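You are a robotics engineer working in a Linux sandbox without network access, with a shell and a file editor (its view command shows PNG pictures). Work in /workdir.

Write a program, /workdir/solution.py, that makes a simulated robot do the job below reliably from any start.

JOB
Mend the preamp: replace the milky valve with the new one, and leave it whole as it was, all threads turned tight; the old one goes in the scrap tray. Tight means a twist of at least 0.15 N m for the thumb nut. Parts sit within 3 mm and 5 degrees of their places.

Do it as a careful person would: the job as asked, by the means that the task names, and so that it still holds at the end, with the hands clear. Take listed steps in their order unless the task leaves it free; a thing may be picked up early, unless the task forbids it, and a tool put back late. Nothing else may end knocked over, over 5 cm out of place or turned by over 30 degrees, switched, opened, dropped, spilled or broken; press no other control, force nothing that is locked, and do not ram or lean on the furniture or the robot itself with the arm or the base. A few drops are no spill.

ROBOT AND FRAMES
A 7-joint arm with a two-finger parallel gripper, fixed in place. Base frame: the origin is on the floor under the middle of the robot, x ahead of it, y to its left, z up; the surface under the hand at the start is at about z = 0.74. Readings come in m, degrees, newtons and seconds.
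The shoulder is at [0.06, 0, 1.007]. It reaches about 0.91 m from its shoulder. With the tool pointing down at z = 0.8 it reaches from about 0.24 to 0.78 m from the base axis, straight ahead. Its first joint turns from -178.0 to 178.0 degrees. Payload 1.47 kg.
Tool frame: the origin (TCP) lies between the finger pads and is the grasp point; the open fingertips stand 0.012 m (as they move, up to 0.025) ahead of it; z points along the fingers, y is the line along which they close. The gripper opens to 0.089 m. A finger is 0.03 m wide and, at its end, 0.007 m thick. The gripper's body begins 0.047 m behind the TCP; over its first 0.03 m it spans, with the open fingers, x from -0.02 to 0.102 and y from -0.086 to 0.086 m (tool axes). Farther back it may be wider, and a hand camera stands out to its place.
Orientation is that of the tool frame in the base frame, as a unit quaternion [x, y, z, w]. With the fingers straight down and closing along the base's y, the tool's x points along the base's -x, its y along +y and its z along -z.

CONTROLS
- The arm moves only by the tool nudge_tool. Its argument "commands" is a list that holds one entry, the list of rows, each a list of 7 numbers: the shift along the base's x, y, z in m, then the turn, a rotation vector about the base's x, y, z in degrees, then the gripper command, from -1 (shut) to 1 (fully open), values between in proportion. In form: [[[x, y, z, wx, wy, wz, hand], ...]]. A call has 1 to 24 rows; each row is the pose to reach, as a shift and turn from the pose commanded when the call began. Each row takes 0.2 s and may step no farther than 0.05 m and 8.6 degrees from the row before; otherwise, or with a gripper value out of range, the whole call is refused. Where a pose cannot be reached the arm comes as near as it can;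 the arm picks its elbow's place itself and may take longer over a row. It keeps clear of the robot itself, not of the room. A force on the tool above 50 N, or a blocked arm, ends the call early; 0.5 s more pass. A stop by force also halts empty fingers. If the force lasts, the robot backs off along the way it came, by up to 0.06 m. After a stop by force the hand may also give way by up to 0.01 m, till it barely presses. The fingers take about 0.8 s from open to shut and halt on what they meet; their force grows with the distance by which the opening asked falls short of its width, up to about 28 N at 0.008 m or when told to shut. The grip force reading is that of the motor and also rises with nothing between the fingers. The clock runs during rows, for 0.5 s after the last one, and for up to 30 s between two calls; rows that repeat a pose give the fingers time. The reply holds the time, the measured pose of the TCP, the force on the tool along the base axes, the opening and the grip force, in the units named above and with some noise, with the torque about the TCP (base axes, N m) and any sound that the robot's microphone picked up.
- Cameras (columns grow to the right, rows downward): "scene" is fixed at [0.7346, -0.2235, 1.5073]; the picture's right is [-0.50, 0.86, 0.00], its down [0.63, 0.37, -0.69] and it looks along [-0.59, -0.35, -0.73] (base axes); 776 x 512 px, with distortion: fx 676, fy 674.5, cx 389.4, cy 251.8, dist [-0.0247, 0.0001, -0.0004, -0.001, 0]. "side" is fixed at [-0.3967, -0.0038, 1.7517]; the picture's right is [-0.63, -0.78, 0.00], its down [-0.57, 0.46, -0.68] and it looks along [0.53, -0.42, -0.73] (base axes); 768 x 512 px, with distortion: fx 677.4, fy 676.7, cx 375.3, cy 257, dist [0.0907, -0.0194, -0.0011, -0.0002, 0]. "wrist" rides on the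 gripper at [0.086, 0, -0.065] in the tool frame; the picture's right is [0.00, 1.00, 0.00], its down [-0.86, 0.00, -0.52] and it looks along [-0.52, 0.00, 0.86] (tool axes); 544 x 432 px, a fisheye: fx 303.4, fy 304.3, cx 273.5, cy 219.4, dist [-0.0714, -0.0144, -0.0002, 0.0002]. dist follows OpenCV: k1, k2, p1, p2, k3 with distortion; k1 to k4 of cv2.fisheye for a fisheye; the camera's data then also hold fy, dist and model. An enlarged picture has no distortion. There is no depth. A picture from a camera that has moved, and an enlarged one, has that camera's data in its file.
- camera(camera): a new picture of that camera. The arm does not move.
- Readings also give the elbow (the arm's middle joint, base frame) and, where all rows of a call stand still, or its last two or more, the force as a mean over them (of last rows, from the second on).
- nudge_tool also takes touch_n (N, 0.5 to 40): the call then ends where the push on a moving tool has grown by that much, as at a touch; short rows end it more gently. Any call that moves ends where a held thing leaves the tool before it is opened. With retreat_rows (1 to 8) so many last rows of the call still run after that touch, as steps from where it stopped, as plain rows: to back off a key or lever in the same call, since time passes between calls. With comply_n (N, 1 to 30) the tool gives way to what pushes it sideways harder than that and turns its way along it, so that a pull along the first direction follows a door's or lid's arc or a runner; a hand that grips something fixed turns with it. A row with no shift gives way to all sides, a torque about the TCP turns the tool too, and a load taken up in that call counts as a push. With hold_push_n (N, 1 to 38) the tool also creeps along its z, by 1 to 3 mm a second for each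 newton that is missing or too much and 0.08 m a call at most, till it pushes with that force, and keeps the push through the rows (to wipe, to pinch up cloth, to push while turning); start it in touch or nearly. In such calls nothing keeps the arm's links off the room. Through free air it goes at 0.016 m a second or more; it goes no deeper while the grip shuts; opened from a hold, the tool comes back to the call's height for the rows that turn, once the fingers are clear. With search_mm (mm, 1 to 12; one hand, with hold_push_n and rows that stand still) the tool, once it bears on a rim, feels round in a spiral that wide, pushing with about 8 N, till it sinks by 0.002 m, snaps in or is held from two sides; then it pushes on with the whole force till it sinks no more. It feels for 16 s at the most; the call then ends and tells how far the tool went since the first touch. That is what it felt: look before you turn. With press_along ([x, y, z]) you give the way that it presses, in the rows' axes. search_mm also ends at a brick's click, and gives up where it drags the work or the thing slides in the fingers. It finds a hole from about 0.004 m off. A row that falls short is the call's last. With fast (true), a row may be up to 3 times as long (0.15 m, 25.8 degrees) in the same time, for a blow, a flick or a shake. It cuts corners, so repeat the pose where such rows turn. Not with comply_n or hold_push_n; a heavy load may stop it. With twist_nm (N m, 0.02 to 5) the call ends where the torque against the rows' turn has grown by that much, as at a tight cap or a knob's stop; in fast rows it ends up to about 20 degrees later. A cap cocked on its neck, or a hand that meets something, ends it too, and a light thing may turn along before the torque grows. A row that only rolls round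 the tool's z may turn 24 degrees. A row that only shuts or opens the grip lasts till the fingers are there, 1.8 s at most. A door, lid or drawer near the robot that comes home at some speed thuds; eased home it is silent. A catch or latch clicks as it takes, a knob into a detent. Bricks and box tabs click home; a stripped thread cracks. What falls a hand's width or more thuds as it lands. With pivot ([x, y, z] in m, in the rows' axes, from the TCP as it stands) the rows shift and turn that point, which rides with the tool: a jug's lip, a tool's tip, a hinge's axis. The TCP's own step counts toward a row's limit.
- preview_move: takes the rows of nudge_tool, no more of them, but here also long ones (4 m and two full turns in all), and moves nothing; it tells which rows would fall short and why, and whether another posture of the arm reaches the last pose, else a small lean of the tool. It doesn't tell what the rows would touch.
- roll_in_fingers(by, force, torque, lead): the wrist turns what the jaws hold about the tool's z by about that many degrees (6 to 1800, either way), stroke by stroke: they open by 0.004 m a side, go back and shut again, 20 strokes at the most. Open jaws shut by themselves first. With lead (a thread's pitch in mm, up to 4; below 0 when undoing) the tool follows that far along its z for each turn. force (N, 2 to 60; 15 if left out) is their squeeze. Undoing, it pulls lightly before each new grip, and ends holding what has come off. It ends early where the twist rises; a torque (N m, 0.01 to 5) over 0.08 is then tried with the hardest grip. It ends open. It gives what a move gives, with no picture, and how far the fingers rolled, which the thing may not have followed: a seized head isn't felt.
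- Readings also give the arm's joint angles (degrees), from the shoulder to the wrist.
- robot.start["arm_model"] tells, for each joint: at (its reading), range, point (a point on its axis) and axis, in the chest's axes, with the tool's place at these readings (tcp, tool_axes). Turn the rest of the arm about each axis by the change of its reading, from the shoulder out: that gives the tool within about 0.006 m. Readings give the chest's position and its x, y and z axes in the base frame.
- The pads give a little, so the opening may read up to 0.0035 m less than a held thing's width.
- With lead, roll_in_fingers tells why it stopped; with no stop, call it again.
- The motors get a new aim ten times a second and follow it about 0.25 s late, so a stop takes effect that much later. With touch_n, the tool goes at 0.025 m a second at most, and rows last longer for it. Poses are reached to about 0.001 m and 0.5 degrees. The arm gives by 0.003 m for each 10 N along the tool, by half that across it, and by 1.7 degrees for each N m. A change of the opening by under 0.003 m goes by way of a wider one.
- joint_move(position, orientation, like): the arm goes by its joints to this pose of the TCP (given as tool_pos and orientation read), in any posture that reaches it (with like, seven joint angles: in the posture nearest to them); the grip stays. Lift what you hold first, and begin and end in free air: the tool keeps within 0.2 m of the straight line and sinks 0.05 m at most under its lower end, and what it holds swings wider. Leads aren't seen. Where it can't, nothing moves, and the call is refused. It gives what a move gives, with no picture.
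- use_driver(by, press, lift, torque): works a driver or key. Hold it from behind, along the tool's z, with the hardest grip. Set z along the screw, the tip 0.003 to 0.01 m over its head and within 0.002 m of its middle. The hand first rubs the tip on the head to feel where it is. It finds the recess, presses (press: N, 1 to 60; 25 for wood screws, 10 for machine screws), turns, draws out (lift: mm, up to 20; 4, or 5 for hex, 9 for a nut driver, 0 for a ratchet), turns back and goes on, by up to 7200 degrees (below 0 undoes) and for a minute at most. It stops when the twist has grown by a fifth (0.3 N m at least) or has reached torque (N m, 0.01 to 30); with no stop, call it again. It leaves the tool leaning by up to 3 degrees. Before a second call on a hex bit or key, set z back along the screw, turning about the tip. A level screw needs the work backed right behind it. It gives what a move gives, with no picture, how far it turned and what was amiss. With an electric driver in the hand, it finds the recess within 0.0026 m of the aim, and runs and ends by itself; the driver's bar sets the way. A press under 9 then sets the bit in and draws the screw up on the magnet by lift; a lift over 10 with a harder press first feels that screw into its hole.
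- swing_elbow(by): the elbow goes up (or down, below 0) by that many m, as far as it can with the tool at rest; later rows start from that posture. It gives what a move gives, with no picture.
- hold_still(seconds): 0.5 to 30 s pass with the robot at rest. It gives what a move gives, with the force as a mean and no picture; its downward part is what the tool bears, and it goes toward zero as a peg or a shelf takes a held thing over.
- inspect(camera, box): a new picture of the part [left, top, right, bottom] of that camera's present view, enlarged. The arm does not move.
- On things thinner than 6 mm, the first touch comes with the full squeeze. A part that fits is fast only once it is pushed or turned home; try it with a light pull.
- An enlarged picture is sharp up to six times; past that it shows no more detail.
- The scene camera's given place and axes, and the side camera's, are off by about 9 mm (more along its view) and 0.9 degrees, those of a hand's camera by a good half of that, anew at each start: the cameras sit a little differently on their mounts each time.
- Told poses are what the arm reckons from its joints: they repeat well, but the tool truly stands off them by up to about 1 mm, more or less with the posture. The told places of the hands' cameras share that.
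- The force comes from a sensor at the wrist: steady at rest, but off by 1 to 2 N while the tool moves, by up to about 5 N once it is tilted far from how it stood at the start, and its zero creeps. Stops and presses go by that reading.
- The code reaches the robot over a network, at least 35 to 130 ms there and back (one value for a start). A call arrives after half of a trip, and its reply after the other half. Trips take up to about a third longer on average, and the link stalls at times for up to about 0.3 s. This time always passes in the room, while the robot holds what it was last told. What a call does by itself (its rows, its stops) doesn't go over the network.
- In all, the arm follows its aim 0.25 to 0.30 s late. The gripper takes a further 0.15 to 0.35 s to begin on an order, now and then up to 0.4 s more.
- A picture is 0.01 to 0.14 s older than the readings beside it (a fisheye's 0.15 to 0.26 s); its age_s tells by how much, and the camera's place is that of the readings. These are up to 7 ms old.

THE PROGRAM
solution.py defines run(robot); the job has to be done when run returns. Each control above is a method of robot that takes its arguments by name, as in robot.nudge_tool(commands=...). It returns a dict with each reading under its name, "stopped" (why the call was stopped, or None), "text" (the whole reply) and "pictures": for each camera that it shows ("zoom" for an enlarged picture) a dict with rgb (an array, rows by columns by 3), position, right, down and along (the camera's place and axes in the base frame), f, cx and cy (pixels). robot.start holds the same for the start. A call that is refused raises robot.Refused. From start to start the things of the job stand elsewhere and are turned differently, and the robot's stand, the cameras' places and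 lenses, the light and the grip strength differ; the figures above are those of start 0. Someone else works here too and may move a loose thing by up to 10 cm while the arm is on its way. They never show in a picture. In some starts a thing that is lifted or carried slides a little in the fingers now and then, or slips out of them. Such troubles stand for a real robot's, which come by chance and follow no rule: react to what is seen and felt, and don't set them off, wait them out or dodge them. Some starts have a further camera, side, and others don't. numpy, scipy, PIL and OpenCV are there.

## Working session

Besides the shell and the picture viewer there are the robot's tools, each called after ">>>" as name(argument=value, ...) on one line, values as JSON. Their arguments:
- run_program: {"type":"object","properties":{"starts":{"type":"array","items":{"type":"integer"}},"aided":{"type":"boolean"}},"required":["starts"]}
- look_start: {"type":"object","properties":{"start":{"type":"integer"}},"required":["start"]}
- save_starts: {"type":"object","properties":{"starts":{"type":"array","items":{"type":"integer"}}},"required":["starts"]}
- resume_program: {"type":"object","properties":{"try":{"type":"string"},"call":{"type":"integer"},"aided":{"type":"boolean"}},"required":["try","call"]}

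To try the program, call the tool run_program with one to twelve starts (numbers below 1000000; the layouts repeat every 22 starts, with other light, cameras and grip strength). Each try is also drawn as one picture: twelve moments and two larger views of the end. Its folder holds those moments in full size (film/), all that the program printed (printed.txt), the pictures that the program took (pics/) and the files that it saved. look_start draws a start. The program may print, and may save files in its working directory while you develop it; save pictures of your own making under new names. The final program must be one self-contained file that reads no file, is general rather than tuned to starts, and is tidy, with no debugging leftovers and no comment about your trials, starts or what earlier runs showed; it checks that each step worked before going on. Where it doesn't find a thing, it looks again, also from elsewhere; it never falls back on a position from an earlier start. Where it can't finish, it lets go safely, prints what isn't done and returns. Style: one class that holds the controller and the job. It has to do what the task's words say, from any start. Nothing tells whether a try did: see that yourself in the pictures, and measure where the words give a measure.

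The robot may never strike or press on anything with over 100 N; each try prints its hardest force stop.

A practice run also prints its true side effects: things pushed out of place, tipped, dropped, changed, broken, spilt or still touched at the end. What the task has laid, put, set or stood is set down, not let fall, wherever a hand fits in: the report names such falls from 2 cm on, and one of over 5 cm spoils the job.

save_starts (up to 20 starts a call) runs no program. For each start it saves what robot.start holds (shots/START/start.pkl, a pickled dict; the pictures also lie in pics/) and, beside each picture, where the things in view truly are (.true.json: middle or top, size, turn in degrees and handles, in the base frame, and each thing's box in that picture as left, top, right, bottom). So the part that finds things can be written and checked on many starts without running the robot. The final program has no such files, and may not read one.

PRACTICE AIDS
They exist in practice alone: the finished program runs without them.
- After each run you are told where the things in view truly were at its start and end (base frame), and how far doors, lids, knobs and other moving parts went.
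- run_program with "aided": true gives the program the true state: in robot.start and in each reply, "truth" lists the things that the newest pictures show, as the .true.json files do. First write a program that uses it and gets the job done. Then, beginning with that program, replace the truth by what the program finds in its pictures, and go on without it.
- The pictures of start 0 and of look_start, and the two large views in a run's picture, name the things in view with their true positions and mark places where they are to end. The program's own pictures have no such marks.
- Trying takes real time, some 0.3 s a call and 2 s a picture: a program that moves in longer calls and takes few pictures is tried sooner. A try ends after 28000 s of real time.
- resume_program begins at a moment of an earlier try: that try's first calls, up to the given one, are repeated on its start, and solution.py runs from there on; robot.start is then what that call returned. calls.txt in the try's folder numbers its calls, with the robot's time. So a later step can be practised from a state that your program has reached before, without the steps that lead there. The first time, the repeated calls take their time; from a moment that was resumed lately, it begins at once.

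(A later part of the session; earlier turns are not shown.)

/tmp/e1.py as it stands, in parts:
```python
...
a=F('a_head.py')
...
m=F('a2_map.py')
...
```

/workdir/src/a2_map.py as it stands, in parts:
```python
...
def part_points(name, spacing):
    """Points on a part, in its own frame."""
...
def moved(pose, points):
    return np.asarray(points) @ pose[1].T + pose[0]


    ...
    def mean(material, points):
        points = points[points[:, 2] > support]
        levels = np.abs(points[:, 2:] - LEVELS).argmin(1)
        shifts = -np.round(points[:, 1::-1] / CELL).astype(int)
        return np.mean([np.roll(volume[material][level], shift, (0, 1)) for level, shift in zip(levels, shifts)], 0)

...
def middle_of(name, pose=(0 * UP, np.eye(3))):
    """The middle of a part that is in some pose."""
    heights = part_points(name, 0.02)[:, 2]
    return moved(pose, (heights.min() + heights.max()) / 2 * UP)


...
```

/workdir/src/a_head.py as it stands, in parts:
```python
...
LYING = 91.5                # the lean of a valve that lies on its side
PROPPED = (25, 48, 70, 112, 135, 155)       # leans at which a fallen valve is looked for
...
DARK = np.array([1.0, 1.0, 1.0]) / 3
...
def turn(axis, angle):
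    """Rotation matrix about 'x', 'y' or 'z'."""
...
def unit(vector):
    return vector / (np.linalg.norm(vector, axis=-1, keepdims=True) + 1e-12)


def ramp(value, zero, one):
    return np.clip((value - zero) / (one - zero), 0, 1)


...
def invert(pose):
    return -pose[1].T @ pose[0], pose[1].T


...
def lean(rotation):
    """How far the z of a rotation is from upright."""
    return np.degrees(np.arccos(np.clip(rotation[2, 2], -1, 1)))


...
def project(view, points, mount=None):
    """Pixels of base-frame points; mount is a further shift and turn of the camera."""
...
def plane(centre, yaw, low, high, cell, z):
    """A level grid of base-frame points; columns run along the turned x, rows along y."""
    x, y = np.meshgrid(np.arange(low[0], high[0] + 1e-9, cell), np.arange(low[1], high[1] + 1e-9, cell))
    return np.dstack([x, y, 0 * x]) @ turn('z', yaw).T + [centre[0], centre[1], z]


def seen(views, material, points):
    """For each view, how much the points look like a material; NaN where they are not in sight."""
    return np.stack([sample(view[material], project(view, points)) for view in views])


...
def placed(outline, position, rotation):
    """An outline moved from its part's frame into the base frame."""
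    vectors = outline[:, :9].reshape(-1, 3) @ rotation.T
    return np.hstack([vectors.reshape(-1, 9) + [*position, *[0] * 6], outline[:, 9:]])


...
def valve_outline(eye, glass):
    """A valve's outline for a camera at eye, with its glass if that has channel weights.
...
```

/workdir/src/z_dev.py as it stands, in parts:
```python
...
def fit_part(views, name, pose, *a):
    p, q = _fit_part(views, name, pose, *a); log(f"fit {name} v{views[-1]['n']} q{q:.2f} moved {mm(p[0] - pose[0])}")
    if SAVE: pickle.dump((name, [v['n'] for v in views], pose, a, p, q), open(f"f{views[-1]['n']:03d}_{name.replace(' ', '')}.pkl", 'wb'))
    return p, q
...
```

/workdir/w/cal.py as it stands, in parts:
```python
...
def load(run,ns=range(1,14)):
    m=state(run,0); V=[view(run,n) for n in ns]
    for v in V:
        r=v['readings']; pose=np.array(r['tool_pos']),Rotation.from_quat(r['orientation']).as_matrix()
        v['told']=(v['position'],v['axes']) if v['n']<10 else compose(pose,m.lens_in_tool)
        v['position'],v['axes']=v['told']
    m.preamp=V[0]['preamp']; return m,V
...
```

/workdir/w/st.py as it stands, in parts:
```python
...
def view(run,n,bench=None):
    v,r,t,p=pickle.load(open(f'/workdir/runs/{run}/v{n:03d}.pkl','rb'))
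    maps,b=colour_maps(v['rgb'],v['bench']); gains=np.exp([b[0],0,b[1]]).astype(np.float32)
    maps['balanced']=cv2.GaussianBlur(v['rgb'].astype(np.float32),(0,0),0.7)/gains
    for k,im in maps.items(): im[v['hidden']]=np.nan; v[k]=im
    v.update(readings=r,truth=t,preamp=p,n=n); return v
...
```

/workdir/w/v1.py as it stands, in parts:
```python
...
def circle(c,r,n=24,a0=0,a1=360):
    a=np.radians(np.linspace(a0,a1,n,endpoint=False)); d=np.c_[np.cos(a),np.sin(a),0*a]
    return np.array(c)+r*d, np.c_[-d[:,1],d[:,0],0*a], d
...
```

```bash
cd /workdir && sed -n 471,922p src/b_class.py
```

```text
        for poses in options:
            tools = self.swing(poses)
            room = self.room_for_hand(tools[::11], self.held, 'tray').min()
            scores.append(min(room, 0.02) / 0.02 - 99 * (room < 0.004) - abs(roll_for(tools[0]) - self.roll) / 1500
                          - max(tilt_of(tools[0]), 30) / 20 + min(lean(poses[0][1]), 35) / 15)
        require(max(scores) > -50, 'there is no room for the hand at the tray')
        return options[int(np.argmax(scores))]

    # Handling

    def grip(self, name, pose):
        """Shuts the fingers on a part that is in a pose."""
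        self.set_fingers(0)
        position, rotation = compose(invert(self.pose), pose)
        require(abs(self.readings['opening'] - width_of(name, rotation)) < 0.005, f'the fingers missed the {name}')
        self.held, self.in_hand = name, (position - middle_of(name, (position, rotation)) * [0, 1, 0], rotation)
        self.fitted.discard(name)
        self.loose.pop(name, None)

    def release(self):
        """Notes that the held part is loose where it is; returns its name."""
        name, self.held = self.held, None
        self.note_loose(name, compose(self.pose, self.in_hand))
        return name

    def let_go(self, gap=0.016):
        """Opens the fingers little by little, so that they flick nothing, and draws them up and away."""
        name = self.release()
        for step in (-0.0037, -0.0002, 0.0038, gap) if 'valve' in name else (0.003, gap):
            if width_of(name) + step > self.opening + 0.003:
                self.set_fingers(width_of(name) + step)
        self.move(raised(self.pose, HOVER), 0.02)

    def reach_down(self, grasp):
        for _ in range(2):
            self.move(grasp, 0.02, touch_n=5)
            if self.pose[0][2] < grasp[0][2] + 0.002:
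                return
        raise RuntimeError('the fingers met something on their way down')

    def make_room(self, name):
        """Where a loose part cannot be gripped, puts its nearest neighbour aside that can."""
        if not self.can_grip(name):
            points = moved(self.loose[name], part_points(name, 0.02))
            gaps = {other: np.linalg.norm(moved(pose, part_points(other, 0.02))[:, None] - points, axis=2).min()
                    for other, pose in self.loose.items()
                    if pose and other not in (*self.done, 'tray') and self.can_grip(other)}
            if gaps and min(gaps.values()) < 0.08:
                self.put_aside(min(gaps, key=gaps.get))

    def pick_up(self, name, merit=None):
        """Takes a loose part, watching it while the hand closes in."""
        require(self.loose[name], f'the {name} was not found')
        for height in (HOVER, 0.04, 0.04, 0.04):
            self.make_room(name)
            self.opening, expected = width_of(name) + 0.02, self.loose[name]
            grasp = self.choose_grasp(name, expected, merit)
            self.travel(raised(grasp, height))
            found = self.locate(name, [self.look()])
            if height < HOVER and apart(name, found, expected) < 0.005:
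                self.reach_down(compose(found, compose(invert(expected), grasp)))
                self.grip(name, found)
                self.move(raised(self.pose, 0.02), 0.01)
                return
        raise RuntimeError(f'the {name} does not keep still')

    def lower(self, target, force):
        """Lowers the held part toward a pose till it bears; returns how far above the pose that is."""
        goal, gaps = self.tool_for(raised(target, -0.006)), [1.0]
        for _ in range(4):
            stopped = self.move(goal, 0.0015, touch_n=force)
            gaps.append(self.gap_to(target))
            if not stopped:
                self.shift(self.pose[0][2] - goal[0][2])
            if not stopped or gaps[-1] < 0.001 or gaps[-1] > gaps[-2] - 0.0005:
                break
        return gaps[-1]

    def gap_to(self, target):
        return compose(self.pose, self.in_hand)[0][2] - target[0][2]

    def bring_down(self, target):
        """Carries the held part to a resting pose and lets it bear there, gently."""
        self.travel(self.tool_for(raised(target, 0.035)))
        self.check_hand()
        self.move(self.tool_for(raised(target, 0.02)))
        self.move(self.tool_for(raised(target, 0.008)), 0.004, touch_n=3)
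        require(self.lower(target, 3) < 0.009, f'the {self.held} met something on its way down')

    def park(self):
        """Sets the held part down on a free place of the bench, as near to upright as the hand allows."""
        name, angle = self.held, least_lean(self.held, self.in_hand)
        target = self.free_place(leaning(FINGERS_DOWN @ self.in_hand[1], angle))
        self.bring_down(target)
        self.let_go()
        settled = min((0, 90 if name in NUTS else LYING, 180), key=lambda rest: abs(rest - angle))
        under = np.array([*middle_of(name, self.loose[name])[:2], BENCH])
        self.note_loose(name, resting_pose(name, leaning(target[1], settled), under))

    def lay_in_tray(self):
        """Rests the held valve aslant on the tray's floor, and lets it swing flat between loosened fingers."""
        name, tray = self.held, self.loose['tray']
        poses = self.choose_way_into(tray)
        self.travel(self.tool_for(raised(poses[0], 0.06)))
        change = compose(self.locate('tray', [self.look()]), invert(tray))
        poses = [compose(change, pose) for pose in poses]
        self.bring_down(poses[0])
        if lean(poses[0][1]) < 80:
            self.set_fingers(width_of(name) - 0.0037)
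            self.follow(self.swing(poses)[1:], touch_n=15)
        self.let_go(0.01)
        self.note_loose(name, poses[-1])

    def over_seat(self, name, grasp):
        """Goes down round a fitted part with open fingers, after a look that the preamp has not moved."""
        self.opening = width_of(name) + 0.016
        self.travel(raised(grasp, HOVER))
        self.confirm_preamp(self.look())
        self.move(raised(grasp, 0.04))
        self.reach_down(grasp)

    def nut_grasp(self, name, roll):
        position = self.seat(name)[0] + self.felt[name] + NUT_GRIP * UP
        return position, tool_down(180 + bearing(position - SHOULDER) - roll)

    def take_out(self, name, grasp, steps, limit):
        """Grips a fitted part and draws it up out of its seat."""
        self.over_seat(name, grasp)
        self.grip(name, self.seat(name))
        if not self.draw_up(steps, limit):
            self.let_go()
            self.note_fitted(name)
            raise RuntimeError(f'the {name} is caught')

    def wind_back(self, name, roll, height):
        """Opens the fingers round a nut, turns the wrist back and grips again; returns the idle twist reading.

        The sideways push in the new grip tells where the stud really is.
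        """
        self.set_fingers(width_of(name) + 0.01)
        idle = self.readings['moment'][2]
        self.twist(self.roll - roll, np.array([*self.nut_grasp(name, roll)[0][:2], height]) - self.pose[0])
        idle, free = (idle + self.readings['moment'][2]) / 2, self.readings['ft_force']
        self.set_fingers(0)
        require(abs(self.readings['opening'] - width_of(name)) < 0.004, f'the fingers missed the {name}')
        across = unit(self.pose[1][:, 1] * [1, 1, 0])
        self.felt[name] = self.felt[name] + GIVE * (np.subtract(self.readings['ft_force'], free) @ across) * across
        return idle

    def turn_nut(self, name, way, height, centring, **feel):
        """One stroke on a nut, off (1) or on (-1); if asked, after a crosswise grip that centres the hand."""
        for roll in [STROKE / 2 - 90] * centring + [STROKE / 2]:
            self.wind_back(name, way * roll, height)
        return self.twist(way * STROKE, way * LEAD * UP, **feel)

    def seat_held(self, target, force, miss):
        """Brings the held part down on its seat; where it stops by more than miss too high, feels for the way in."""
        gap = self.lower(target, force)
        if gap > miss:
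            self.nudge([(0 * UP, 0 * UP)] * 2, hold_push_n=force, search_mm=4)
            gap = self.gap_to(target)
        return gap

    # The job

    def take_off_nut(self, name):
        self.over_seat(name, self.nut_grasp(name, 80))
        for stroke in range(12):
            self.turn_nut(name, 1, self.seat(name)[0][2] + NUT_GRIP + min(stroke, 6) * LEAD, stroke < 2)
            if stroke >= 4 and self.draw_up((0.003, 0.003, 0.004), 3.5):
                self.grip(name, (self.pose[0] - NUT_GRIP * UP, np.eye(3)))
                self.park()
                return
        raise RuntimeError(f'the {name} does not come off')

    def in_the_way(self, name):
        """Whether a loose nut lies on the guard, or on the chassis while the guard is off."""
        height = middle_of(name, self.loose[name])[2] if self.loose.get(name) else BENCH
        return height > (GUARD_TOP if 'guard' in self.fitted else CHASSIS_TOP)

    def put_aside(self, name):
        self.pick_up(name, functools.partial(suits_righting, name))
        self.park()

    def take_off_guard(self):
        self.take_out('guard', self.choose_grasp('guard', self.seat('guard')), (0.004, 0.005, 0.006), 7)
        self.move(raised(self.pose, 0.05), 0.015)
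        self.park()

    def find_milky_valve(self):
        """Tells the valves apart by their domes, and keeps the milky one's seat for the new one."""
        names, views = ('good valve', 'old valve'), []
        for heading in (50, 130):
            self.face(moved(self.preamp, [0, 0, CHASSIS_TOP + 0.07]), bearing(self.preamp[1][:, 0]) + heading)
            views.append(self.look())
        self.confirm_preamp(views[-1])
        dome = template('old valve')[0][-1][1]
        good, old = (np.nanmean(seen(views, 'light', moved(self.seat(name), dome))) for name in names)
        require(abs(good - old) > 0.5, 'neither valve looks milky')
        if good > old:
            self.seats.update(zip(names, (self.seats['old valve'], self.seats['good valve'])))
        self.seats['new valve'] = self.seats['old valve']

    def pull_valve(self, name, merit=None):
        self.take_out(name, self.choose_grasp(name, self.seat(name), merit), (0.004,) * 4, 16)

    def way_in(self, name):
        """The tool poses that bring a held valve between the studs from the preamp's front to over its socket."""
        position, rotation = self.tool_for(raised(self.seat(name), 0.07))
        return [(position - 0.095 * self.preamp[1][:, 1], rotation), (position, rotation)]

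    def in_tray(self):
        """Whether the old valve rests inside the tray's rim."""
        if not (self.loose.get('old valve') and self.loose['tray']):
            return False
        ends = moved(compose(invert(self.loose['tray']), self.loose['old valve']), [0.01 * UP, 0.07 * UP])
        return (np.abs(ends[:, :2]) < TRAY_HALF).all()

    def see_tray(self):
        require(self.loose['tray'], 'the tray was not found')
        self.face(self.loose['tray'][0], heading_of(self.pose[1]), 0.18)
        self.locate('tray', [self.look()])

    def scrap_old_valve(self):
        name = 'old valve'
        if not self.in_tray():
            self.see_tray()
            if name in self.fitted:
                self.pull_valve(name)
                for pose in self.way_in(name)[::-1]:
                    self.move(pose)
            else:
                self.examine(name)
                self.pick_up(name)
            self.lay_in_tray()
        self.see_tray()
        self.locate(name, [self.look()], 0.02)
        require(self.in_tray(), 'the old valve is not in the tray')
        self.done.add(name)

    def examine(self, name):
        """Goes round a loose valve till its pose is sure; tells whether its stripe was seen."""
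        require(self.loose[name], f'the {name} was not found')
        views, start = [], np.clip(self.roll, -135, 135)
        rolls = sorted((-135, -45, 45, 135), key=lambda roll: abs(roll - start))
        for roll in rolls:
            middle = moved(self.loose[name], 0.04 * UP)
            self.face(middle, 180 + bearing(middle - SHOULDER) - roll)
            views.append(self.look(middle, 0.07))
            if len(views) > 1:
                pose = self.locate(name, views)
                if name == 'old valve' or lean(pose[1]) > 45:
                    return False
                pose = with_stripe(views, pose)
                if pose:
                    self.loose[name] = pose
                    return True
        return False

    def suits_socket(self, grasp, pose):
        """The merit of a grasp of the new valve that clears its neighbours in the socket and shows its stripe."""
        tool = compose(self.seat('new valve'), compose(invert(pose), grasp))
        heading = wrap(heading_of(tool[1]) - bearing(self.preamp[1][:, 0]))
        return 1.5 * (tilt_of(tool) < 5 and reachable(*tool)) * np.sqrt(ramp(abs(abs(heading - 90) - 51), 11, 3))

    def fetch_new_valve(self):
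        """Brings the new valve over its socket, standing it elsewhere first if the grip on it needs that."""
        name = 'new valve'
        for _ in range(4):
            striped = self.examine(name)
            self.pick_up(name, self.suits_socket if striped else functools.partial(suits_righting, name))
            if striped and self.suits_socket(self.pose, compose(self.pose, self.in_hand)) > 0:
                view = self.check_hand()
                angle = stripe_angle(view, compose(self.pose, self.in_hand))
                if angle is not None and abs(angle) < 12:
                    self.in_hand = turned(self.in_hand, angle)
                    front, over = self.way_in(name)
                    self.travel(front)
                    self.move(over)
                    return
            self.park()
        raise RuntimeError('the new valve cannot be gripped for its socket')

    def insert_new_valve(self):
        name = 'new valve'
        target = self.seat(name)
        self.move(self.tool_for(raised(target, 0.06)), 0.02)
        self.confirm_preamp(self.look())
        socket = raised(target, SOCKET_TOP - CHASSIS_TOP)
        found, quality = fit_part([self.look(socket[0], 0.03)], 'socket', socket, socket,
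                                  (0.001, 0.001, 0, 0, 0, 0), (0.003, 0.0015, 0.001, 0.0006))
        if quality > 0.5:
            target = target[0] + found[0] - socket[0], target[1]
        self.check_hand()
        self.move(self.tool_for(raised(target, 0.04)))
        self.move(self.tool_for(raised(target, 0.018)), 0.01, touch_n=5)
        self.sounds = []
        gap = self.seat_held(target, 10, 0.007)
        if gap < 0.009 and 'snap' not in self.sounds:
            gap = self.lower(target, 15)
        require('snap' in self.sounds or gap < 0.003, 'the new valve does not go into its socket')
        self.let_go()
        self.note_fitted(name)

    def fit_new_valve(self):
        """Plugs the new valve in, and again if its stripe, seen from the front, is not over the socket's mark."""
        name = 'new valve'
        if name not in self.fitted:
            self.fetch_new_valve()
            self.insert_new_valve()
        for _ in range(3):
            seat = self.seat(name)
            base = moved(seat, 0.022 * UP)
            self.face(base, bearing(seat[1][:, 0]) + 180)
            error = stripe_error(self.look(base, 0.035), seat)
            if error is not None and abs(error) < 2.8:
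                self.done.add(name)
                return
            self.pull_valve(name, self.suits_socket)
            require(error is not None, 'the stripe of the new valve is not in sight')
            self.in_hand = turned(self.in_hand, error)
            self.insert_new_valve()
        raise RuntimeError('the stripe of the new valve is not over the mark')

    def refit_guard(self):
        name = 'guard'
        target = self.seat(name)
        if name not in self.fitted:
            self.face(moved(self.preamp, CHASSIS_TOP * UP), heading_of(self.pose[1]), 0.2)
            self.confirm_preamp(self.look())
            self.pick_up(name)
            self.travel(self.tool_for(raised(target, 0.08)))
            self.check_hand()
            self.move(self.tool_for(raised(target, 0.07)))
            self.move(self.tool_for(raised(target, 0.014)), 0.01, touch_n=5)
            require(self.seat_held(target, 5, 0.008) < 0.008, 'the guard does not go over the studs')
            self.let_go()
            self.note_fitted(name)
        else:
            self.travel(raised(self.choose_grasp(name, target), HOVER))
        found, quality = fit_part([self.look()], name, target, target, (0.002, 0.002, 0.004, 2, 2, 1),
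                                  (0.006, 0.003, 0.002, 0.001))
        if quality < 0.4 or apart(name, found, target) > 0.004:
            self.note_loose(name, found)
            raise RuntimeError('the guard is not home')
        self.done.add(name)

    def start_nut(self, name):
        """Takes a nut, rights it if it has fallen over, and puts it on the end of its stud."""
        self.face(self.seat(name)[0], heading_of(self.pose[1]), 0.1)
        self.confirm_preamp(self.look())
        for _ in range(5):
            self.pick_up(name, functools.partial(suits_righting, name))
            if lean(FINGERS_DOWN @ self.in_hand[1]) < 3:
                break
            self.park()
        require(self.held, f'the {name} cannot be gripped upright')
        position = self.seat(name)[0] + self.felt[name] + 0.006 * UP
        tool = self.nut_grasp(name, -100)[1]
        self.travel(self.tool_for((position + 0.025 * UP, tool @ self.in_hand[1])))
        self.check_hand()
        target = position, tool @ self.in_hand[1]
        self.move(self.tool_for(raised(target, 0.009)))
        require(self.seat_held(target, 5, 0.0007) < 0.0007, f'the {name} does not go on its stud')
        self.note_fitted(self.release())

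    def refit_nut(self, name):
        if name in self.fitted:
            self.over_seat(name, raised(self.nut_grasp(name, -140), 0.003))
        else:
            self.start_nut(name)
        height = self.pose[0][2]
        for stroke in range(14):
            stopped = self.turn_nut(name, -1, height, stroke in (1, 2), twist_nm=0.1)
            height = max(min(height, self.pose[0][2]), self.seat(name)[0][2] + NUT_GRIP)
            if stopped and self.tighten(name, height) >= TIGHT + 0.04:
                break
        else:
            raise RuntimeError(f'the {name} does not get tight')
        self.set_fingers(width_of(name) + 0.014)
        self.move(raised(self.pose, HOVER), 0.02)
        self.done.add(name)

    def tighten(self, name, height):
        """Turns a nut on in small steps, with a new grip where the fingers slip; returns the twist that it took."""
        most = 0.0
        for _ in range(3):
            idle, twists = self.wind_back(name, min(self.roll - 7, 80), height), [0.0]
            while len(twists) < 15 and max(twists) - 0.08 < twists[-1] < WELL_TIGHT:
                self.twist(-4)
                twists.append(self.readings['moment'][2] - idle)
            most = max(most, *twists)
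            if not 0.08 < most < WELL_TIGHT:
                break
        return most

    def stand_clear(self):
        """Sets down what is in the hand and goes up out of the way."""
        if self.held:
            if self.draw_up((0.004, 0.005, 0.006), 10):
                self.move(raised(self.pose, HOVER), 0.015)
                self.park()
            else:
                self.let_go()
        if self.opening == 0:
            self.set_fingers(self.readings['opening'] + 0.012)
        self.rise()

    def recover(self):
        """Gets back to an empty hand and a fresh map."""
        self.stand_clear()
        self.set_fingers(FULL_OPENING)
        if not self.chart:
            self.find_preamp()
        self.survey()

    def steps_left(self):
        """What remains of the job, in order: its words, its method and that method's arguments."""
        mended = 'new valve' in self.done
        steps = [(not self.chart, 'find the preamp', self.recover),
                 *[(self.in_the_way(name), f'take the loose {name} off the preamp', self.put_aside, name) for name in NUTS],
                 *[(name in self.fitted and not mended, f'take off the {name}', self.take_off_nut, name) for name in NUTS],
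                 ('guard' in self.fitted and not mended, 'take off the guard', self.take_off_guard),
                 ('new valve' not in self.seats, 'find the milky valve', self.find_milky_valve),
                 ('old valve' not in self.done, 'put the milky valve in the scrap tray', self.scrap_old_valve),
                 (not mended, 'fit the new valve', self.fit_new_valve),
                 ('guard' not in self.done, 'refit the guard', self.refit_guard),
                 *[(name not in self.done, f'refit and tighten the {name}', self.refit_nut, name) for name in NUTS]]
        return [step[1:] for step in steps if step[0]]

    def attempt(self, step, *arguments):
        """Runs a step and tells whether it worked."""
        try:
            step(*arguments)
        except (RuntimeError, self.robot.Refused) as setback:
            print(f'Setback: {setback}.')
            return False
        return True

    def run(self):
        setbacks, worked = 0, True
        while self.steps_left() and setbacks < MOST_SETBACKS:
            worked = self.attempt(*self.steps_left()[0][1:]) if worked else self.attempt(self.recover)
            setbacks += not worked
        if not self.attempt(self.stand_clear):
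            self.attempt(self.stand_clear)
        left = [step[0] for step in self.steps_left()]
        print(f'Not done: {"; ".join(left)}.' if left else 'The preamp is mended.')


def run(robot):
    Mender(robot).run()
```

```bash
cd /workdir && cat w/vd.py && cat w/st.py && cat src/z_dev.py | head -120
```

```text
import sys,glob,os; sys.path.insert(0,'/workdir/w')
from st import *
TN={'new valve':'new valve','old valve':'milky valve'}
def build():
    D=[]
    for f in sorted(glob.glob('/workdir/runs/0[23]*/f*_newvalve.pkl')+glob.glob('/workdir/runs/0[23]*/f*_oldvalve.pkl')):
        run=f.split('/')[-2]; name,ns,pose,a,p,q=pickle.load(open(f,'rb'))
        try: T=[t for n in ns for t in pickle.load(open(f'/workdir/runs/{run}/v{n:03d}.pkl','rb'))[2] if t['name']==TN[name] and 'centre' in t]
        except FileNotFoundError: continue
        if not T: continue
        t=T[-1]; d=np.linalg.norm(middle_of(name,pose)-t['centre'])
        if d<0.05: D.append(dict(run=run,name=name,ns=ns,guess=pose,fit=p,q=q,c=np.array(t['centre']),tilt=t['tilt'],d=d))
    pickle.dump(D,open('/workdir/d/valves.pkl','wb')); return D
if __name__=='__main__':
    D=build(); import collections
    print(collections.Counter((d['name'],min(len(d['ns']),2),'stand' if d['tilt']<5 else 'tray' if 86<d['tilt']<96 and d['c'][2]>.7575 else 'lie' if 86<d['tilt']<96 else 'prop') for d in D))
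    hs=np.arange(-.02,.105,.001); As=np.arange(-.03,.0301,.001); out=[]
    for name in TN:
        acc={k:[] for k in ('light','dark','white','wood')}
        for d in D:
            if d['name']==name and d['q']>.8 and 88<d['tilt']<95 and np.linalg.norm(middle_of(name,d['fit'])-d['c'])<.003 and abs(lean(d['fit'][1])-91.5)<3 and len(acc['light'])<40:
                v=view(d['run'],d['ns'][-1]); tip,ax=d['fit'][0],d['fit'][1][:,2]; s=unit(v['position']-tip-.04*ax); ac=unit(np.cross(ax,s)); tw=np.cross(ac,ax)
                if abs(s@ax)>.5: continue
                P=tip+hs[:,None,None]*ax+As[None,:,None]*ac
                for k in acc: acc[k].append(sample(v[k],project(v,P)))
        print(name,len(acc['light']))
        M={k:np.nanmean(a,0) for k,a in acc.items()}
        out+=[np.clip((M['light']+2.2)/2.6,0,1),M['dark'],M['white'],M['wood']]
        if name=='new valve': print(np.round(M['light'][::4,30:52:3],1).T)
    cv2.imwrite('/tmp/a.png',cv2.resize(np.hstack(out)[::-1]*255,None,fx=3,fy=3,interpolation=cv2.INTER_NEAREST))
import sys,pickle,numpy as np
exec(open('/workdir/src/a_head.py').read()+open('/workdir/src/a2_map.py').read()+open('/workdir/src/b_class.py').read())
np.set_printoptions(suppress=True,linewidth=200,precision=4)
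def state(run,n):
    m=Mender.__new__(Mender); m.__dict__.update(pickle.load(open(f'/workdir/runs/{run}/state{n}.pkl','rb'))); m.fields={}; return m
def draw(m,name,poses,out='/tmp/a.png',box=None,sc=6,pts=None):
    frame,heights,bare=m.chart; h=heights.copy()
    for n,p in m.parts().items():
        if n==name: continue
        q=moved(p,part_points(n,.0025)); np.maximum.at(h,cells(frame,q),q[:,2])
    im=cv2.applyColorMap(np.clip((h-BENCH)/.2*255,0,255).astype(np.uint8),cv2.COLORMAP_TURBO); im[(h==BENCH)&~bare]=90
    im=cv2.resize(im,None,fx=sc,fy=sc,interpolation=cv2.INTER_NEAREST)
    def P(q): l=(moved(invert(frame),q)[:,:2]-MAP_LOW)/CELL*sc+sc/2; return l.astype(int)
    if m.loose.get(name):
        for u in P(moved(m.loose[name],part_points(name,.004))): cv2.circle(im,tuple(map(int,u)),1,(255,255,255),-1)
    pts=hand_points(width_of(name)+.02) if pts is None else pts
    for g in poses:
        q=moved(g,pts); r=m.room([(np.zeros(3),np.eye(3))]*1,q[:1],name)
        rr=np.array([m.room([g],x[None],name)[0] for x in pts])
        for u,k,z in zip(P(q),rr,q[:,2]):
            if z<.8 or k<.004: cv2.circle(im,tuple(map(int,u)),2,(0,0,255) if k<.004 else (0,255,0),-1)
    if box: a=((np.array(box).reshape(2,2)-MAP_LOW)/CELL*sc).astype(int); im=im[a[0,1]:a[1,1],a[0,0]:a[1,0]]
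    cv2.imwrite(out,im[::-1])
from pm import mont
def view(run,n,bench=None):
    v,r,t,p=pickle.load(open(f'/workdir/runs/{run}/v{n:03d}.pkl','rb'))
    maps,b=colour_maps(v['rgb'],v['bench']); gains=np.exp([b[0],0,b[1]]).astype(np.float32)
    maps['balanced']=cv2.GaussianBlur(v['rgb'].astype(np.float32),(0,0),0.7)/gains
    for k,im in maps.items(): im[v['hidden']]=np.nan; v[k]=im
    v.update(readings=r,truth=t,preamp=p,n=n); return v
def tr(v,name): return [x for x in v['truth'] if x['name']==name and 'centre' in x]


# ---------------------------------------------------------------- development only
import pickle, time, traceback, functools
np.set_printoptions(suppress=True, linewidth=250, precision=4)
LOG = open('log.txt', 'w', buffering=1)
TRUE_NAME = {'old valve': 'milky valve', 'good valve': 'valve', 'guard': 'valve guard', 'tray': 'scrap tray', 'left nut': 'thumb nut', 'right nut': 'thumb nut'}
CENTRE = {'guard': -0.0245, 'left nut': -0.008, 'right nut': -0.008, 'tray': 0.014}
DEV = None
def log(*a): print(f"{DEV.readings.get('clock', 0):6.1f}", '  ' * DEV.depth, *a, file=LOG)
def mm(v): return '(' + ','.join(f'{x * 1e3:.1f}' for x in v) + ')'

class Spy:
    def __init__(s, robot): s.r = robot; s.start = robot.start; s.Refused = robot.Refused; s.truth = robot.start.get('truth', []); s.n = 0
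    def __getattr__(s, name):
        def call(**kw):
            o = getattr(s.r, name)(**kw); s.n += 1
            if 'truth' in o: s.truth = o['truth']
            extra = [l for l in o['text'].split('\n') if l and not l.startswith(('clock', 'tool_pos', 'orient', 'ft_f', 'mean f', 'moment', 'opening', 'grip_f', 'joint', 'elbow', 'chest'))]
            if name not in ('camera', 'inspect') and (extra or o['stopped']): log('!', s.n, {k: v for k, v in kw.items() if k.endswith(('_n', '_nm', '_mm'))}, 'z', o['tool_pos'][2], 'F', o['ft_force'], ' | '.join(extra)[:260])
            return o
        return call

class Dev(Mender):
    depth = 0; shots = 0
    def err(s, name, pose):
        if pose is None: return 'None'
        c = moved(pose, CENTRE.get(name, 0.0425) * UP); loc = moved(invert(s.preamp), c)
        ts = [t for t in s.robot.truth if t['name'] == TRUE_NAME.get(name, name) and 'centre' in t]
        o = f'at {mm(loc)} lean {lean(pose[1]):.1f}'
        if ts:
            t = min(ts, key=lambda t: np.linalg.norm(c - t['centre']))
            o += f" err {mm(c - t['centre'])} tilt {t['tilt']} yaw {wrap(bearing(pose[1][:, 0]) + 90 * ('valve' in name) - t['yaw']):.0f}"
        return o
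    def look(s, *a, **k):
        v = Mender.look(s, *a, **k); s.shots += 1; v['n'] = s.shots
        if SAVE: pickle.dump(({k: x for k, x in v.items() if k in ('rgb', 'position', 'axes', 'f', 'fy', 'cx', 'cy', 'dist', 'model', 'bench')} | {'hidden': np.isnan(v['wood'])}, {k: x for k, x in s.readings.items() if k != 'pictures'}, s.robot.truth, s.preamp), open(f'v{s.shots:03d}.pkl', 'wb'))
        return v
    def make_chart(s, views):
        Mender.make_chart(s, views)
        for n, p in s.loose.items(): log('chart', n, s.err(n, p))
        log('preamp', s.err('guard', s.seat('guard')), 'mount', mm(s.mount[0]))
        im = cv2.applyColorMap(np.clip((s.chart[1] - BENCH) / 0.29 * 255, 0, 255).astype(np.uint8), cv2.COLORMAP_TURBO); im[(s.chart[1] == BENCH) & ~s.chart[2]] = 128
        cv2.imwrite(f'map{s.shots:03d}.png', im[::-1])
    def fit_preamp(s, views, *a, **k):
        p, q = Mender.fit_preamp(s, views, *a, **k); log(f"fit_preamp v{views[-1]['n']} q{q:.2f} stray {apart('guard', p, s.preamp) * 1e3:.1f}"); return p, q
    def locate(s, name, *a, **k):
        p = Mender.locate(s, name, *a, **k); log('located', name, s.err(name, p)); return p
    def check_hand(s):
        before = s.in_hand; v = Mender.check_hand(s)
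        log('in hand', s.held, 'change', mm(s.in_hand[0] - before[0]), s.err(s.held, compose(s.pose, s.in_hand))); return v
    def lower(s, target, force):
        g = Mender.lower(s, target, force); log(f'lower gap {g * 1e3:.1f} push {s.push:.1f}'); return g
    def choose_grasp(s, name, pose, *a):
        g = Mender.choose_grasp(s, name, pose, *a)
        log(f'grasp {name} h {wrap(heading_of(g[1]) - bearing(s.preamp[1][:, 0])):.0f} lean {lean(g[1] @ FINGERS_DOWN):.0f} room {s.room_for_hand([g], name)[0] * 1e3:.0f} arm', np.round(arm_posture(*g), 2)); return g
    def choose_way_into(s, *a):
        p = Mender.choose_way_into(s, *a); g = s.swing(p)
        log(f'way lean {lean(p[0][1]):.0f} dome {wrap(bearing(p[0][1][:, 2]) - bearing(s.preamp[1][:, 0])):.0f} h {wrap(heading_of(g[0][1]) - bearing(s.preamp[1][:, 0])):.0f} tilt {tilt_of(g[0]):.0f} room', s.room_for_hand(g[::11], s.held, 'tray'), np.round(arm_posture(*g[0]), 2)); return p
    def let_go(s, *a):
        log('let go at', s.pose[0], 'F', s.readings['ft_force'], 'grip', s.readings['grip_force'], s.readings['opening']); Mender.let_go(s, *a)
    def free_place(s, *a):
        p = Mender.free_place(s, *a); g = s.tool_for(p)
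        log(f'place {s.held} {mm(moved(invert(s.preamp), p[0]))} h {wrap(heading_of(g[1]) - bearing(s.preamp[1][:, 0])):.0f} room {s.room_for_hand([g], s.held)[0] * 1e3:.0f} arm', np.round(arm_posture(*g), 2)); return p
    def twist(s, angle, *a, **k):
        r = Mender.twist(s, angle, *a, **k); s.moments.append(s.readings['moment'][2])
        if a: log(f"twist {angle:.0f} z {s.pose[0][2]:.4f} F {s.readings['ft_force']} push {s.push} M {s.readings['moment'][2]} j {s.readings['joint angles'][2]} {s.roll}")
        return r
    def draw_up(s, steps, limit):
        z = s.pose[0][2]; r = Mender.draw_up(s, steps, limit); log('draw_up', r, f'{(s.pose[0][2] - z) * 1e3:.1f}', s.pushes[-len(steps) - (not r):]); return r
    pushes = []
    def wind_back(s, name, roll, h):
        f = s.felt[name]; r = Mender.wind_back(s, name, roll, h)
        log(f"wind {roll:.0f} F", s.readings['ft_force'], 'off', mm((s.pose[0] - s.seat(name)[0] - f)[:2]), 'felt', mm(s.felt[name][:2]), 'open', s.readings['opening']); return r
    def nudge(s, rows, **k):
        r = Mender.nudge(s, rows, **k); s.pushes.append(s.push); return r
    def tighten(s, name, h):
        s.moments = []; t = Mender.tighten(s, name, h); log(f'tighten {t:.3f} grip', s.readings['grip_force'], s.moments); return t
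    moments = []
    def attempt(s, step, *a, **k):
        @functools.wraps(step)
        def go(*a):
            log('==', step.__name__, *a, 'call', s.robot.n)
            pickle.dump({k: v for k, v in s.__dict__.items() if k not in ('robot', 'fields')}, open(f'state{s.robot.n}.pkl', 'wb'))
            try: step(*a)
            except Exception as e: log('SETBACK', repr(e), [f.name for f in traceback.extract_tb(e.__traceback__)][1:], 'call', s.robot.n, 'view', s.shots); raise
        if step == s.move: return Mender.attempt(s, step, *a, **k)
        return Mender.attempt(s, go, *a, **k) if s.readings['clock'] < LIMIT or step == s.stand_clear else False
_fit_part, _with_stripe = fit_part, with_stripe
def fit_part(views, name, pose, *a):
    p, q = _fit_part(views, name, pose, *a); log(f"fit {name} v{views[-1]['n']} q{q:.2f} moved {mm(p[0] - pose[0])}")
    if SAVE: pickle.dump((name, [v['n'] for v in views], pose, a, p, q), open(f"f{views[-1]['n']:03d}_{name.replace(' ', '')}.pkl", 'wb'))
    return p, q
def with_stripe(views, pose):
    p = _with_stripe(views, pose); log(f"stripe v{views[-1]['n']}", p and f'turn {wrap(bearing(p[1][:, 0]) - bearing(pose[1][:, 0])):.0f} ' + DEV.err('new valve', p)); return p

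_stripe_angle, _stripe_error = stripe_angle, stripe_error
def stripe_angle(view, pose):
    a = _stripe_angle(view, pose); log(f"stripe_angle v{view['n']}", a is not None and f'{a:.1f} ' + DEV.err('new valve', turned(pose, a))); return a
def stripe_error(view, pose):
    a = _stripe_error(view, pose); log(f"stripe_error v{view['n']}", a, DEV.err('new valve', pose)); return a
SAVE, LIMIT = True, 1600
MOST_SETBACKS = 7
def run(robot):
    global DEV
    t = time.time()
    if STATE:
        import base64, zlib
        DEV = Dev.__new__(Dev); DEV.__dict__.update(pickle.loads(zlib.decompress(base64.b64decode(STATE[1])))); DEV.robot = Spy(robot); DEV.fields = {};  DEV.robot.n = STATE[0]
    else: DEV = Dev(Spy(robot))
    try:
        if STATE and RECOVER_FIRST: DEV.attempt(DEV.recover)
        DEV.run()
    except Exception as e: log(traceback.format_exc()); print('CRASH', repr(e), traceback.extract_tb(e.__traceback__)[-1].name)
    print('clock', DEV.readings['clock'], 'real', round(time.time() - t), 'looks', DEV.shots)
STATE = None
```

```bash
cd /workdir && cat > w/vm.py <<'E'
import sys; sys.path.insert(0,'/workdir/w')
from st import *
def crop(v,c,pose=None,size=.07,px=200,name='new valve',extra=()):
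    p=project(v,c); r=v['f']*size/np.linalg.norm(c-v['position']); s=px/(2*r)
    M=np.array([[s,0,px/2-s*p[0]],[0,s,px/2-s*p[1]]]); im=cv2.warpAffine(np.ascontiguousarray(v['rgb'][...,::-1]),M,(px,px))
    for po,col in ([(pose,(0,255,0))] if pose else [])+list(extra):
        o=placed(valve_outline(moved(invert(po),v['position']),DARK),*po)
        for u in project(v,o[:,:3])@M[:,:2].T+M[:,2]: cv2.circle(im,(int(u[0]),int(u[1])),1,col,-1)
    return im
def grid(ims,cols,out='/tmp/a.png'):
    while len(ims)%cols: ims.append(0*ims[0])
    cv2.imwrite(out,np.vstack([np.hstack(ims[i:i+cols]) for i in range(0,len(ims),cols)]))
if __name__=='__main__':
    D=pickle.load(open('/workdir/d/valves.pkl','rb')); ims=[]; seen_=set()
    for d in D:
        k=(d['run'],d['ns'][-1])
        if d['name']=='new valve' and d['tilt']>30 and k not in seen_ and sum(r==d['run'] for r,_ in seen_)<3:
            seen_.add(k); im=crop(view(*k),d['c'],d['fit'],px=170); cv2.putText(im,f"{d['run'][:3]}_{d['run'][9:]} {k[1]} {d['q']:.2f}",(2,12),0,.4,(0,0,255)); ims.append(im)
    print(len(ims)); grid(ims[:32],8)
E
python w/vm.py
```

```text
36
```

View /tmp/a.png

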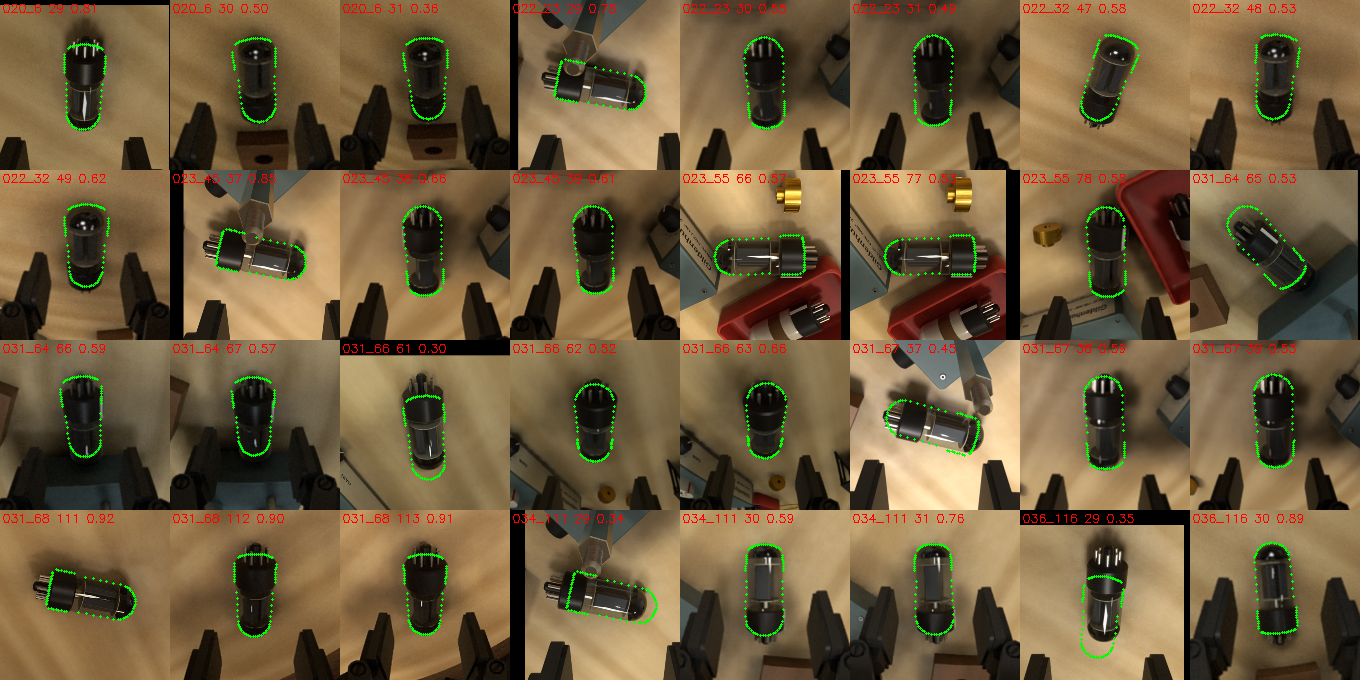

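```bash
cd /workdir && cat > w/vs.py <<'E'
import sys,time; sys.path.insert(0,'/workdir/w')
from vm import *
def valve_matcher(view, name, middle):
    sight = unit(middle - view['position'])
    across = unit(np.cross(sight, view['axes'][:, 1]))
    points = middle + plane((0, 0), 0, [-0.08] * 2, [0.08] * 2, 0.0035, 0) @ [across, np.cross(sight, across), sight]
    dark, white, light = (seen([view], m, points)[0].ravel() for m in ('dark', 'white', 'light'))
    ok=np.isfinite(light); rays = unit(points - view['position']).reshape(-1, 3)[ok]; dark,white,light=dark[ok],white[ok],light[ok]
    black = dark * ramp(light, -0.9, -1.5)
    if name=='new valve': shades = np.array([black + dark - 1, 2*dark - 0.8*black - 1+0.3, 2*dark - 0.8*black - 1+0.3, black + dark - 1]); halo=-dark
    else: shades = np.array([black + dark - 1, 2*white-1+.5*dark, 0.2-black, 2*white - 1+.5*dark]); halo=-np.maximum(dark*.5,white)
    def match(tips, axes):
        offset = view['position'] - tips
        height = (offset * axes).sum(1, keepdims=True)
        radial = offset - height * axes
        slope = (axes @ rays.T).astype(np.float32); a = 1.000001 - slope ** 2; b = (radial @ rays.T).astype(np.float32) / a
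        miss = (radial ** 2).sum(1, keepdims=True).astype(np.float32) - a * b * b
        centre = height.astype(np.float32) - slope * b
        def meet(radius, low, high):
            half = slope * np.sqrt(np.maximum(radius ** 2 - miss, 0) / a)
            return (miss < radius ** 2) & (centre + np.abs(half) > low) & (centre - np.abs(half) < high), centre - half
        hit, where = meet(0.015, 0.012, 0.080)
        near = meet(0.021, 0.006, 0.089)[0] & ~hit
        kind = np.searchsorted([0.033, 0.044, 0.057 if name=='old valve' else .071], where)
        return ((shades[kind, np.arange(len(rays))] * hit).sum(1) + (halo * near).sum(1)) / np.maximum(hit.sum(1), 60)
    return match
def search(views,name,pose,support,rng,leans=None,N=400):
    middle=middle_of(name,pose); ms=[valve_matcher(v,name,middle) for v in views]
    def score(S):
        yaw,le=np.radians(S[:,2:].T); ax=np.stack([np.sin(le)*np.cos(yaw),np.sin(le)*np.sin(yaw),np.cos(le)],1)
        low=np.minimum(np.minimum(-0.004*np.abs(np.sin(le)),0.013*np.cos(le)-.0156*np.abs(np.sin(le))),.0704*np.cos(le)-.0146)
        tips=np.c_[S[:,:2]-.0425*ax[:,:2],support-low]
        return np.mean([m(tips,ax) for m in ms],0),tips,ax
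    S=np.c_[middle[:2]+rng.normal(0,.01,(4*N,2)),rng.uniform(0,360,4*N),rng.choice([0,LYING,LYING,LYING,*PROPPED],4*N)]
    for k in (1,.7,.5,.3,.2):
        sc=score(S)[0]; best=S[np.argsort(-sc)[:40]]; S=np.repeat(best,10,0); J=k*rng.normal(0,[.005,.005,12,10],S.shape); J[::10]=0; J[(S[:,3]==0)|(S[:,3]==LYING),3]=0; S=S+J
    sc,tips,ax=score(S); i=sc.argmax()
    return (tips[i],turn('z',S[i,2])@turn('y',S[i,3])),sc[i]
if __name__=='__main__':
    D=pickle.load(open('/workdir/d/valves.pkl','rb')); ims=[]; rng=np.random.default_rng(0); R=[]
    for d in D:
        if d['tilt']<5 and rng.random()>.15: continue
        if d['c'][2]>.7575 and 86<d['tilt']<96 and rng.random()>.3: continue
        vs=[view(d['run'],n) for n in d['ns']]; name=d['name']
        low=moved(d['guess'],part_points(name,.004))[:,2].min(); t=time.time()
        p,s=search(vs,name,d['guess'],low,rng); t=time.time()-t
        lying=10<lean(p[1])<170; tumb=lean(p[1])>1 and abs(lean(p[1])-LYING)>.1
        f,q=fit_part(vs,name,p,(middle_of(name,p),np.eye(3)),(.003,.003,*((.004,6,6,6) if tumb else (.0005,0,0,6*lying))),(.006,.003,.002,.0012))
        R.append(dict(d,p=p,s=s,f=f,q2=q,t=t,e0=np.linalg.norm(middle_of(name,p)-d['c']),e1=np.linalg.norm(middle_of(name,f)-d['c'])))
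    pickle.dump(R,open('/workdir/d/vs.pkl','wb'))
    import collections; G=collections.defaultdict(list)
    for r in R: G[r['name'],'stand' if r['tilt']<5 else 'tray' if 86<r['tilt']<96 and r['c'][2]>.7575 else 'lie' if 86<r['tilt']<96 else 'prop',min(len(r['ns']),2)].append([r['e0']*1e3,r['e1']*1e3,abs(lean(r['f'][1])-r['tilt']),r['s'],r['q2'],r['t']])
    for k,g in sorted(G.items()): g=np.array(g); print(k,len(g),'med',np.round(np.median(g,0),2),'bad',((g[:,1]>4)|(g[:,2]>8)).sum())
E
time python w/vs.py
```

```text
('new valve', 'lie', 1) 55 med [3.49 2.49 0.5  0.46 0.84 0.08] bad 17
('new valve', 'lie', 2) 29 med [2.4  1.33 0.5  0.32 0.84 0.19] bad 1
('new valve', 'stand', 1) 24 med [ 20.13  24.41 119.29   0.43   0.62   0.1 ] bad 22
('new valve', 'stand', 2) 15 med [1.81 2.04 0.   0.3  0.92 0.25] bad 0
('old valve', 'lie', 1) 10 med [2.03 1.46 0.5  0.49 0.9  0.08] bad 2
('old valve', 'lie', 2) 28 med [3.07 2.44 0.5  0.34 0.73 0.2 ] bad 7
('old valve', 'prop', 1) 9 med [22.4  22.45 47.5   0.26  0.37  0.09] bad 7
('old valve', 'prop', 2) 10 med [2.27 2.44 1.07 0.37 0.79 0.21] bad 3
('old valve', 'tray', 1) 16 med [2.   2.17 0.5  0.45 0.75 0.1 ] bad 1
real	0m35.748s
user	1m7.915s
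sys	0m2.601s
```

```bash
cd /workdir && cat > w/vs2.py <<'E'
import sys; sys.path.insert(0,'/workdir/w')
from vm import *
R=pickle.load(open('/workdir/d/vs.pkl','rb')); ims=[]
for r in R:
    if (r['e1']>.004 or abs(lean(r['f'][1])-r['tilt'])>8) and len(r['ns'])>1:
        for n in r['ns'][-2:]:
            im=crop(view(r['run'],n),r['c'],r['f'],px=170,extra=[(r['p'],(0,0,255))]); cv2.putText(im,f"{r['run'][:3]}_{r['run'][9:]} {n} s{r['s']:.2f} q{r['q2']:.2f}",(2,12),0,.4,(0,255,255)); cv2.putText(im,f"e{r['e1']*1e3:.0f} {lean(r['f'][1]):.0f}/{r['tilt']:.0f}",(2,165),0,.4,(0,255,255)); ims.append(im)
grid(ims[:24],8)
E
python w/vs2.py
```

```text
(no output)
```

View /tmp/a.png

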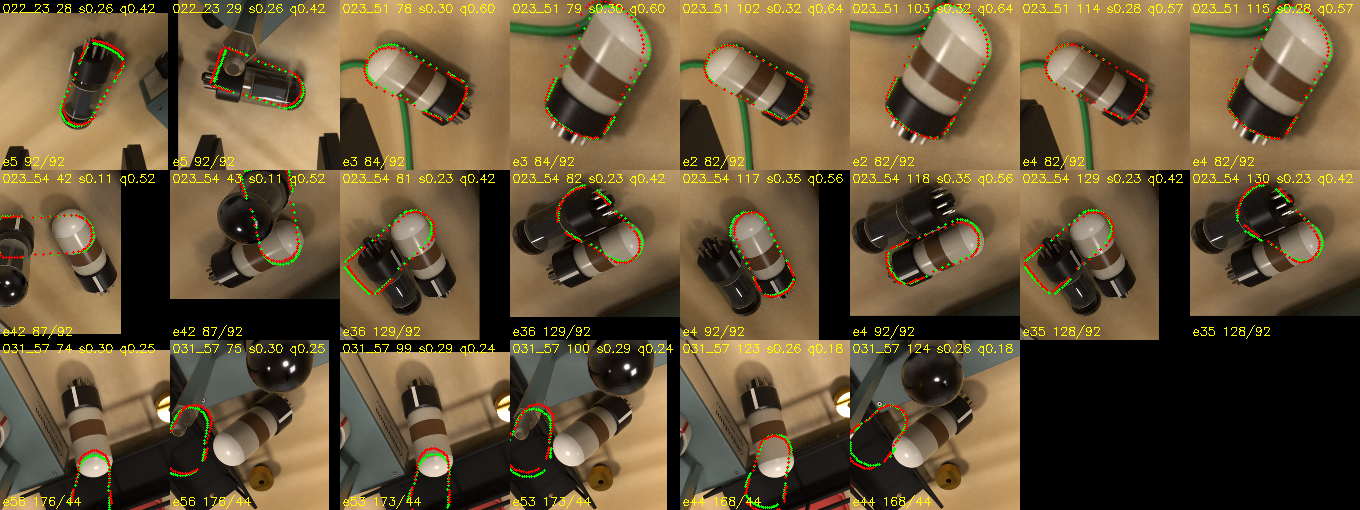

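```bash
cd /workdir && python - <<'E'
import re
s=open('w/vs.py').read()
s=s.replace("else: shades = np.array([black + dark - 1, 2*white-1+.5*dark, 0.2-black, 2*white - 1+.5*dark]); halo=-np.maximum(dark*.5,white)",
"else: shades = np.array([black + dark - 1, 2*white-1, 0.6-black-white, 2*white - 1]); halo=-np.maximum(dark*.3,white)")
s=s.replace("rng.normal(0,.01,(4*N,2)),rng.uniform(0,360,4*N),rng.choice([0,LYING,LYING,LYING,*PROPPED],4*N)","rng.normal(0,.012,(8*N,2)),rng.uniform(0,360,8*N),rng.choice([0,LYING,LYING,LYING,*PROPPED],8*N)")
s=s.replace("for k in (1,.7,.5,.3,.2):","for k in (1,1,.7,.5,.3,.2):")
s=s.replace("sc=score(S)[0]; best=S[np.argsort(-sc)[:40]]","sc=score(S)[0]+.03*np.isin(S[:,3],(0,LYING)); best=S[np.argsort(-sc)[:40]]")
s=s.replace("sc,tips,ax=score(S); i=sc.argmax()","sc,tips,ax=score(S); i=(sc+.03*np.isin(S[:,3],(0,LYING))).argmax()")
s=s.replace("        if d['tilt']<5 and rng","        if len(d['ns'])<2: continue\n        if d['tilt']<5 and rng").replace("rng.random()>.15","rng.random()>.5")
open('w/vs.py','w').write(s)
E
python w/vs.py; python w/vs2.py
```

```text
('new valve', 'lie', 2) 29 med [2.34 1.42 0.5  0.32 0.83 0.34] bad 2
('new valve', 'stand', 2) 64 med [1.82 2.05 0.   0.29 0.91 0.37] bad 0
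('old valve', 'lie', 2) 28 med [3.51 2.34 0.5  0.43 0.7  0.35] bad 2
('old valve', 'prop', 2) 10 med [2.82 2.82 1.8  0.42 0.74 0.36] bad 4
('old valve', 'tray', 2) 1 med [2.6  1.44 4.5  0.47 0.79 0.38] bad 0
```

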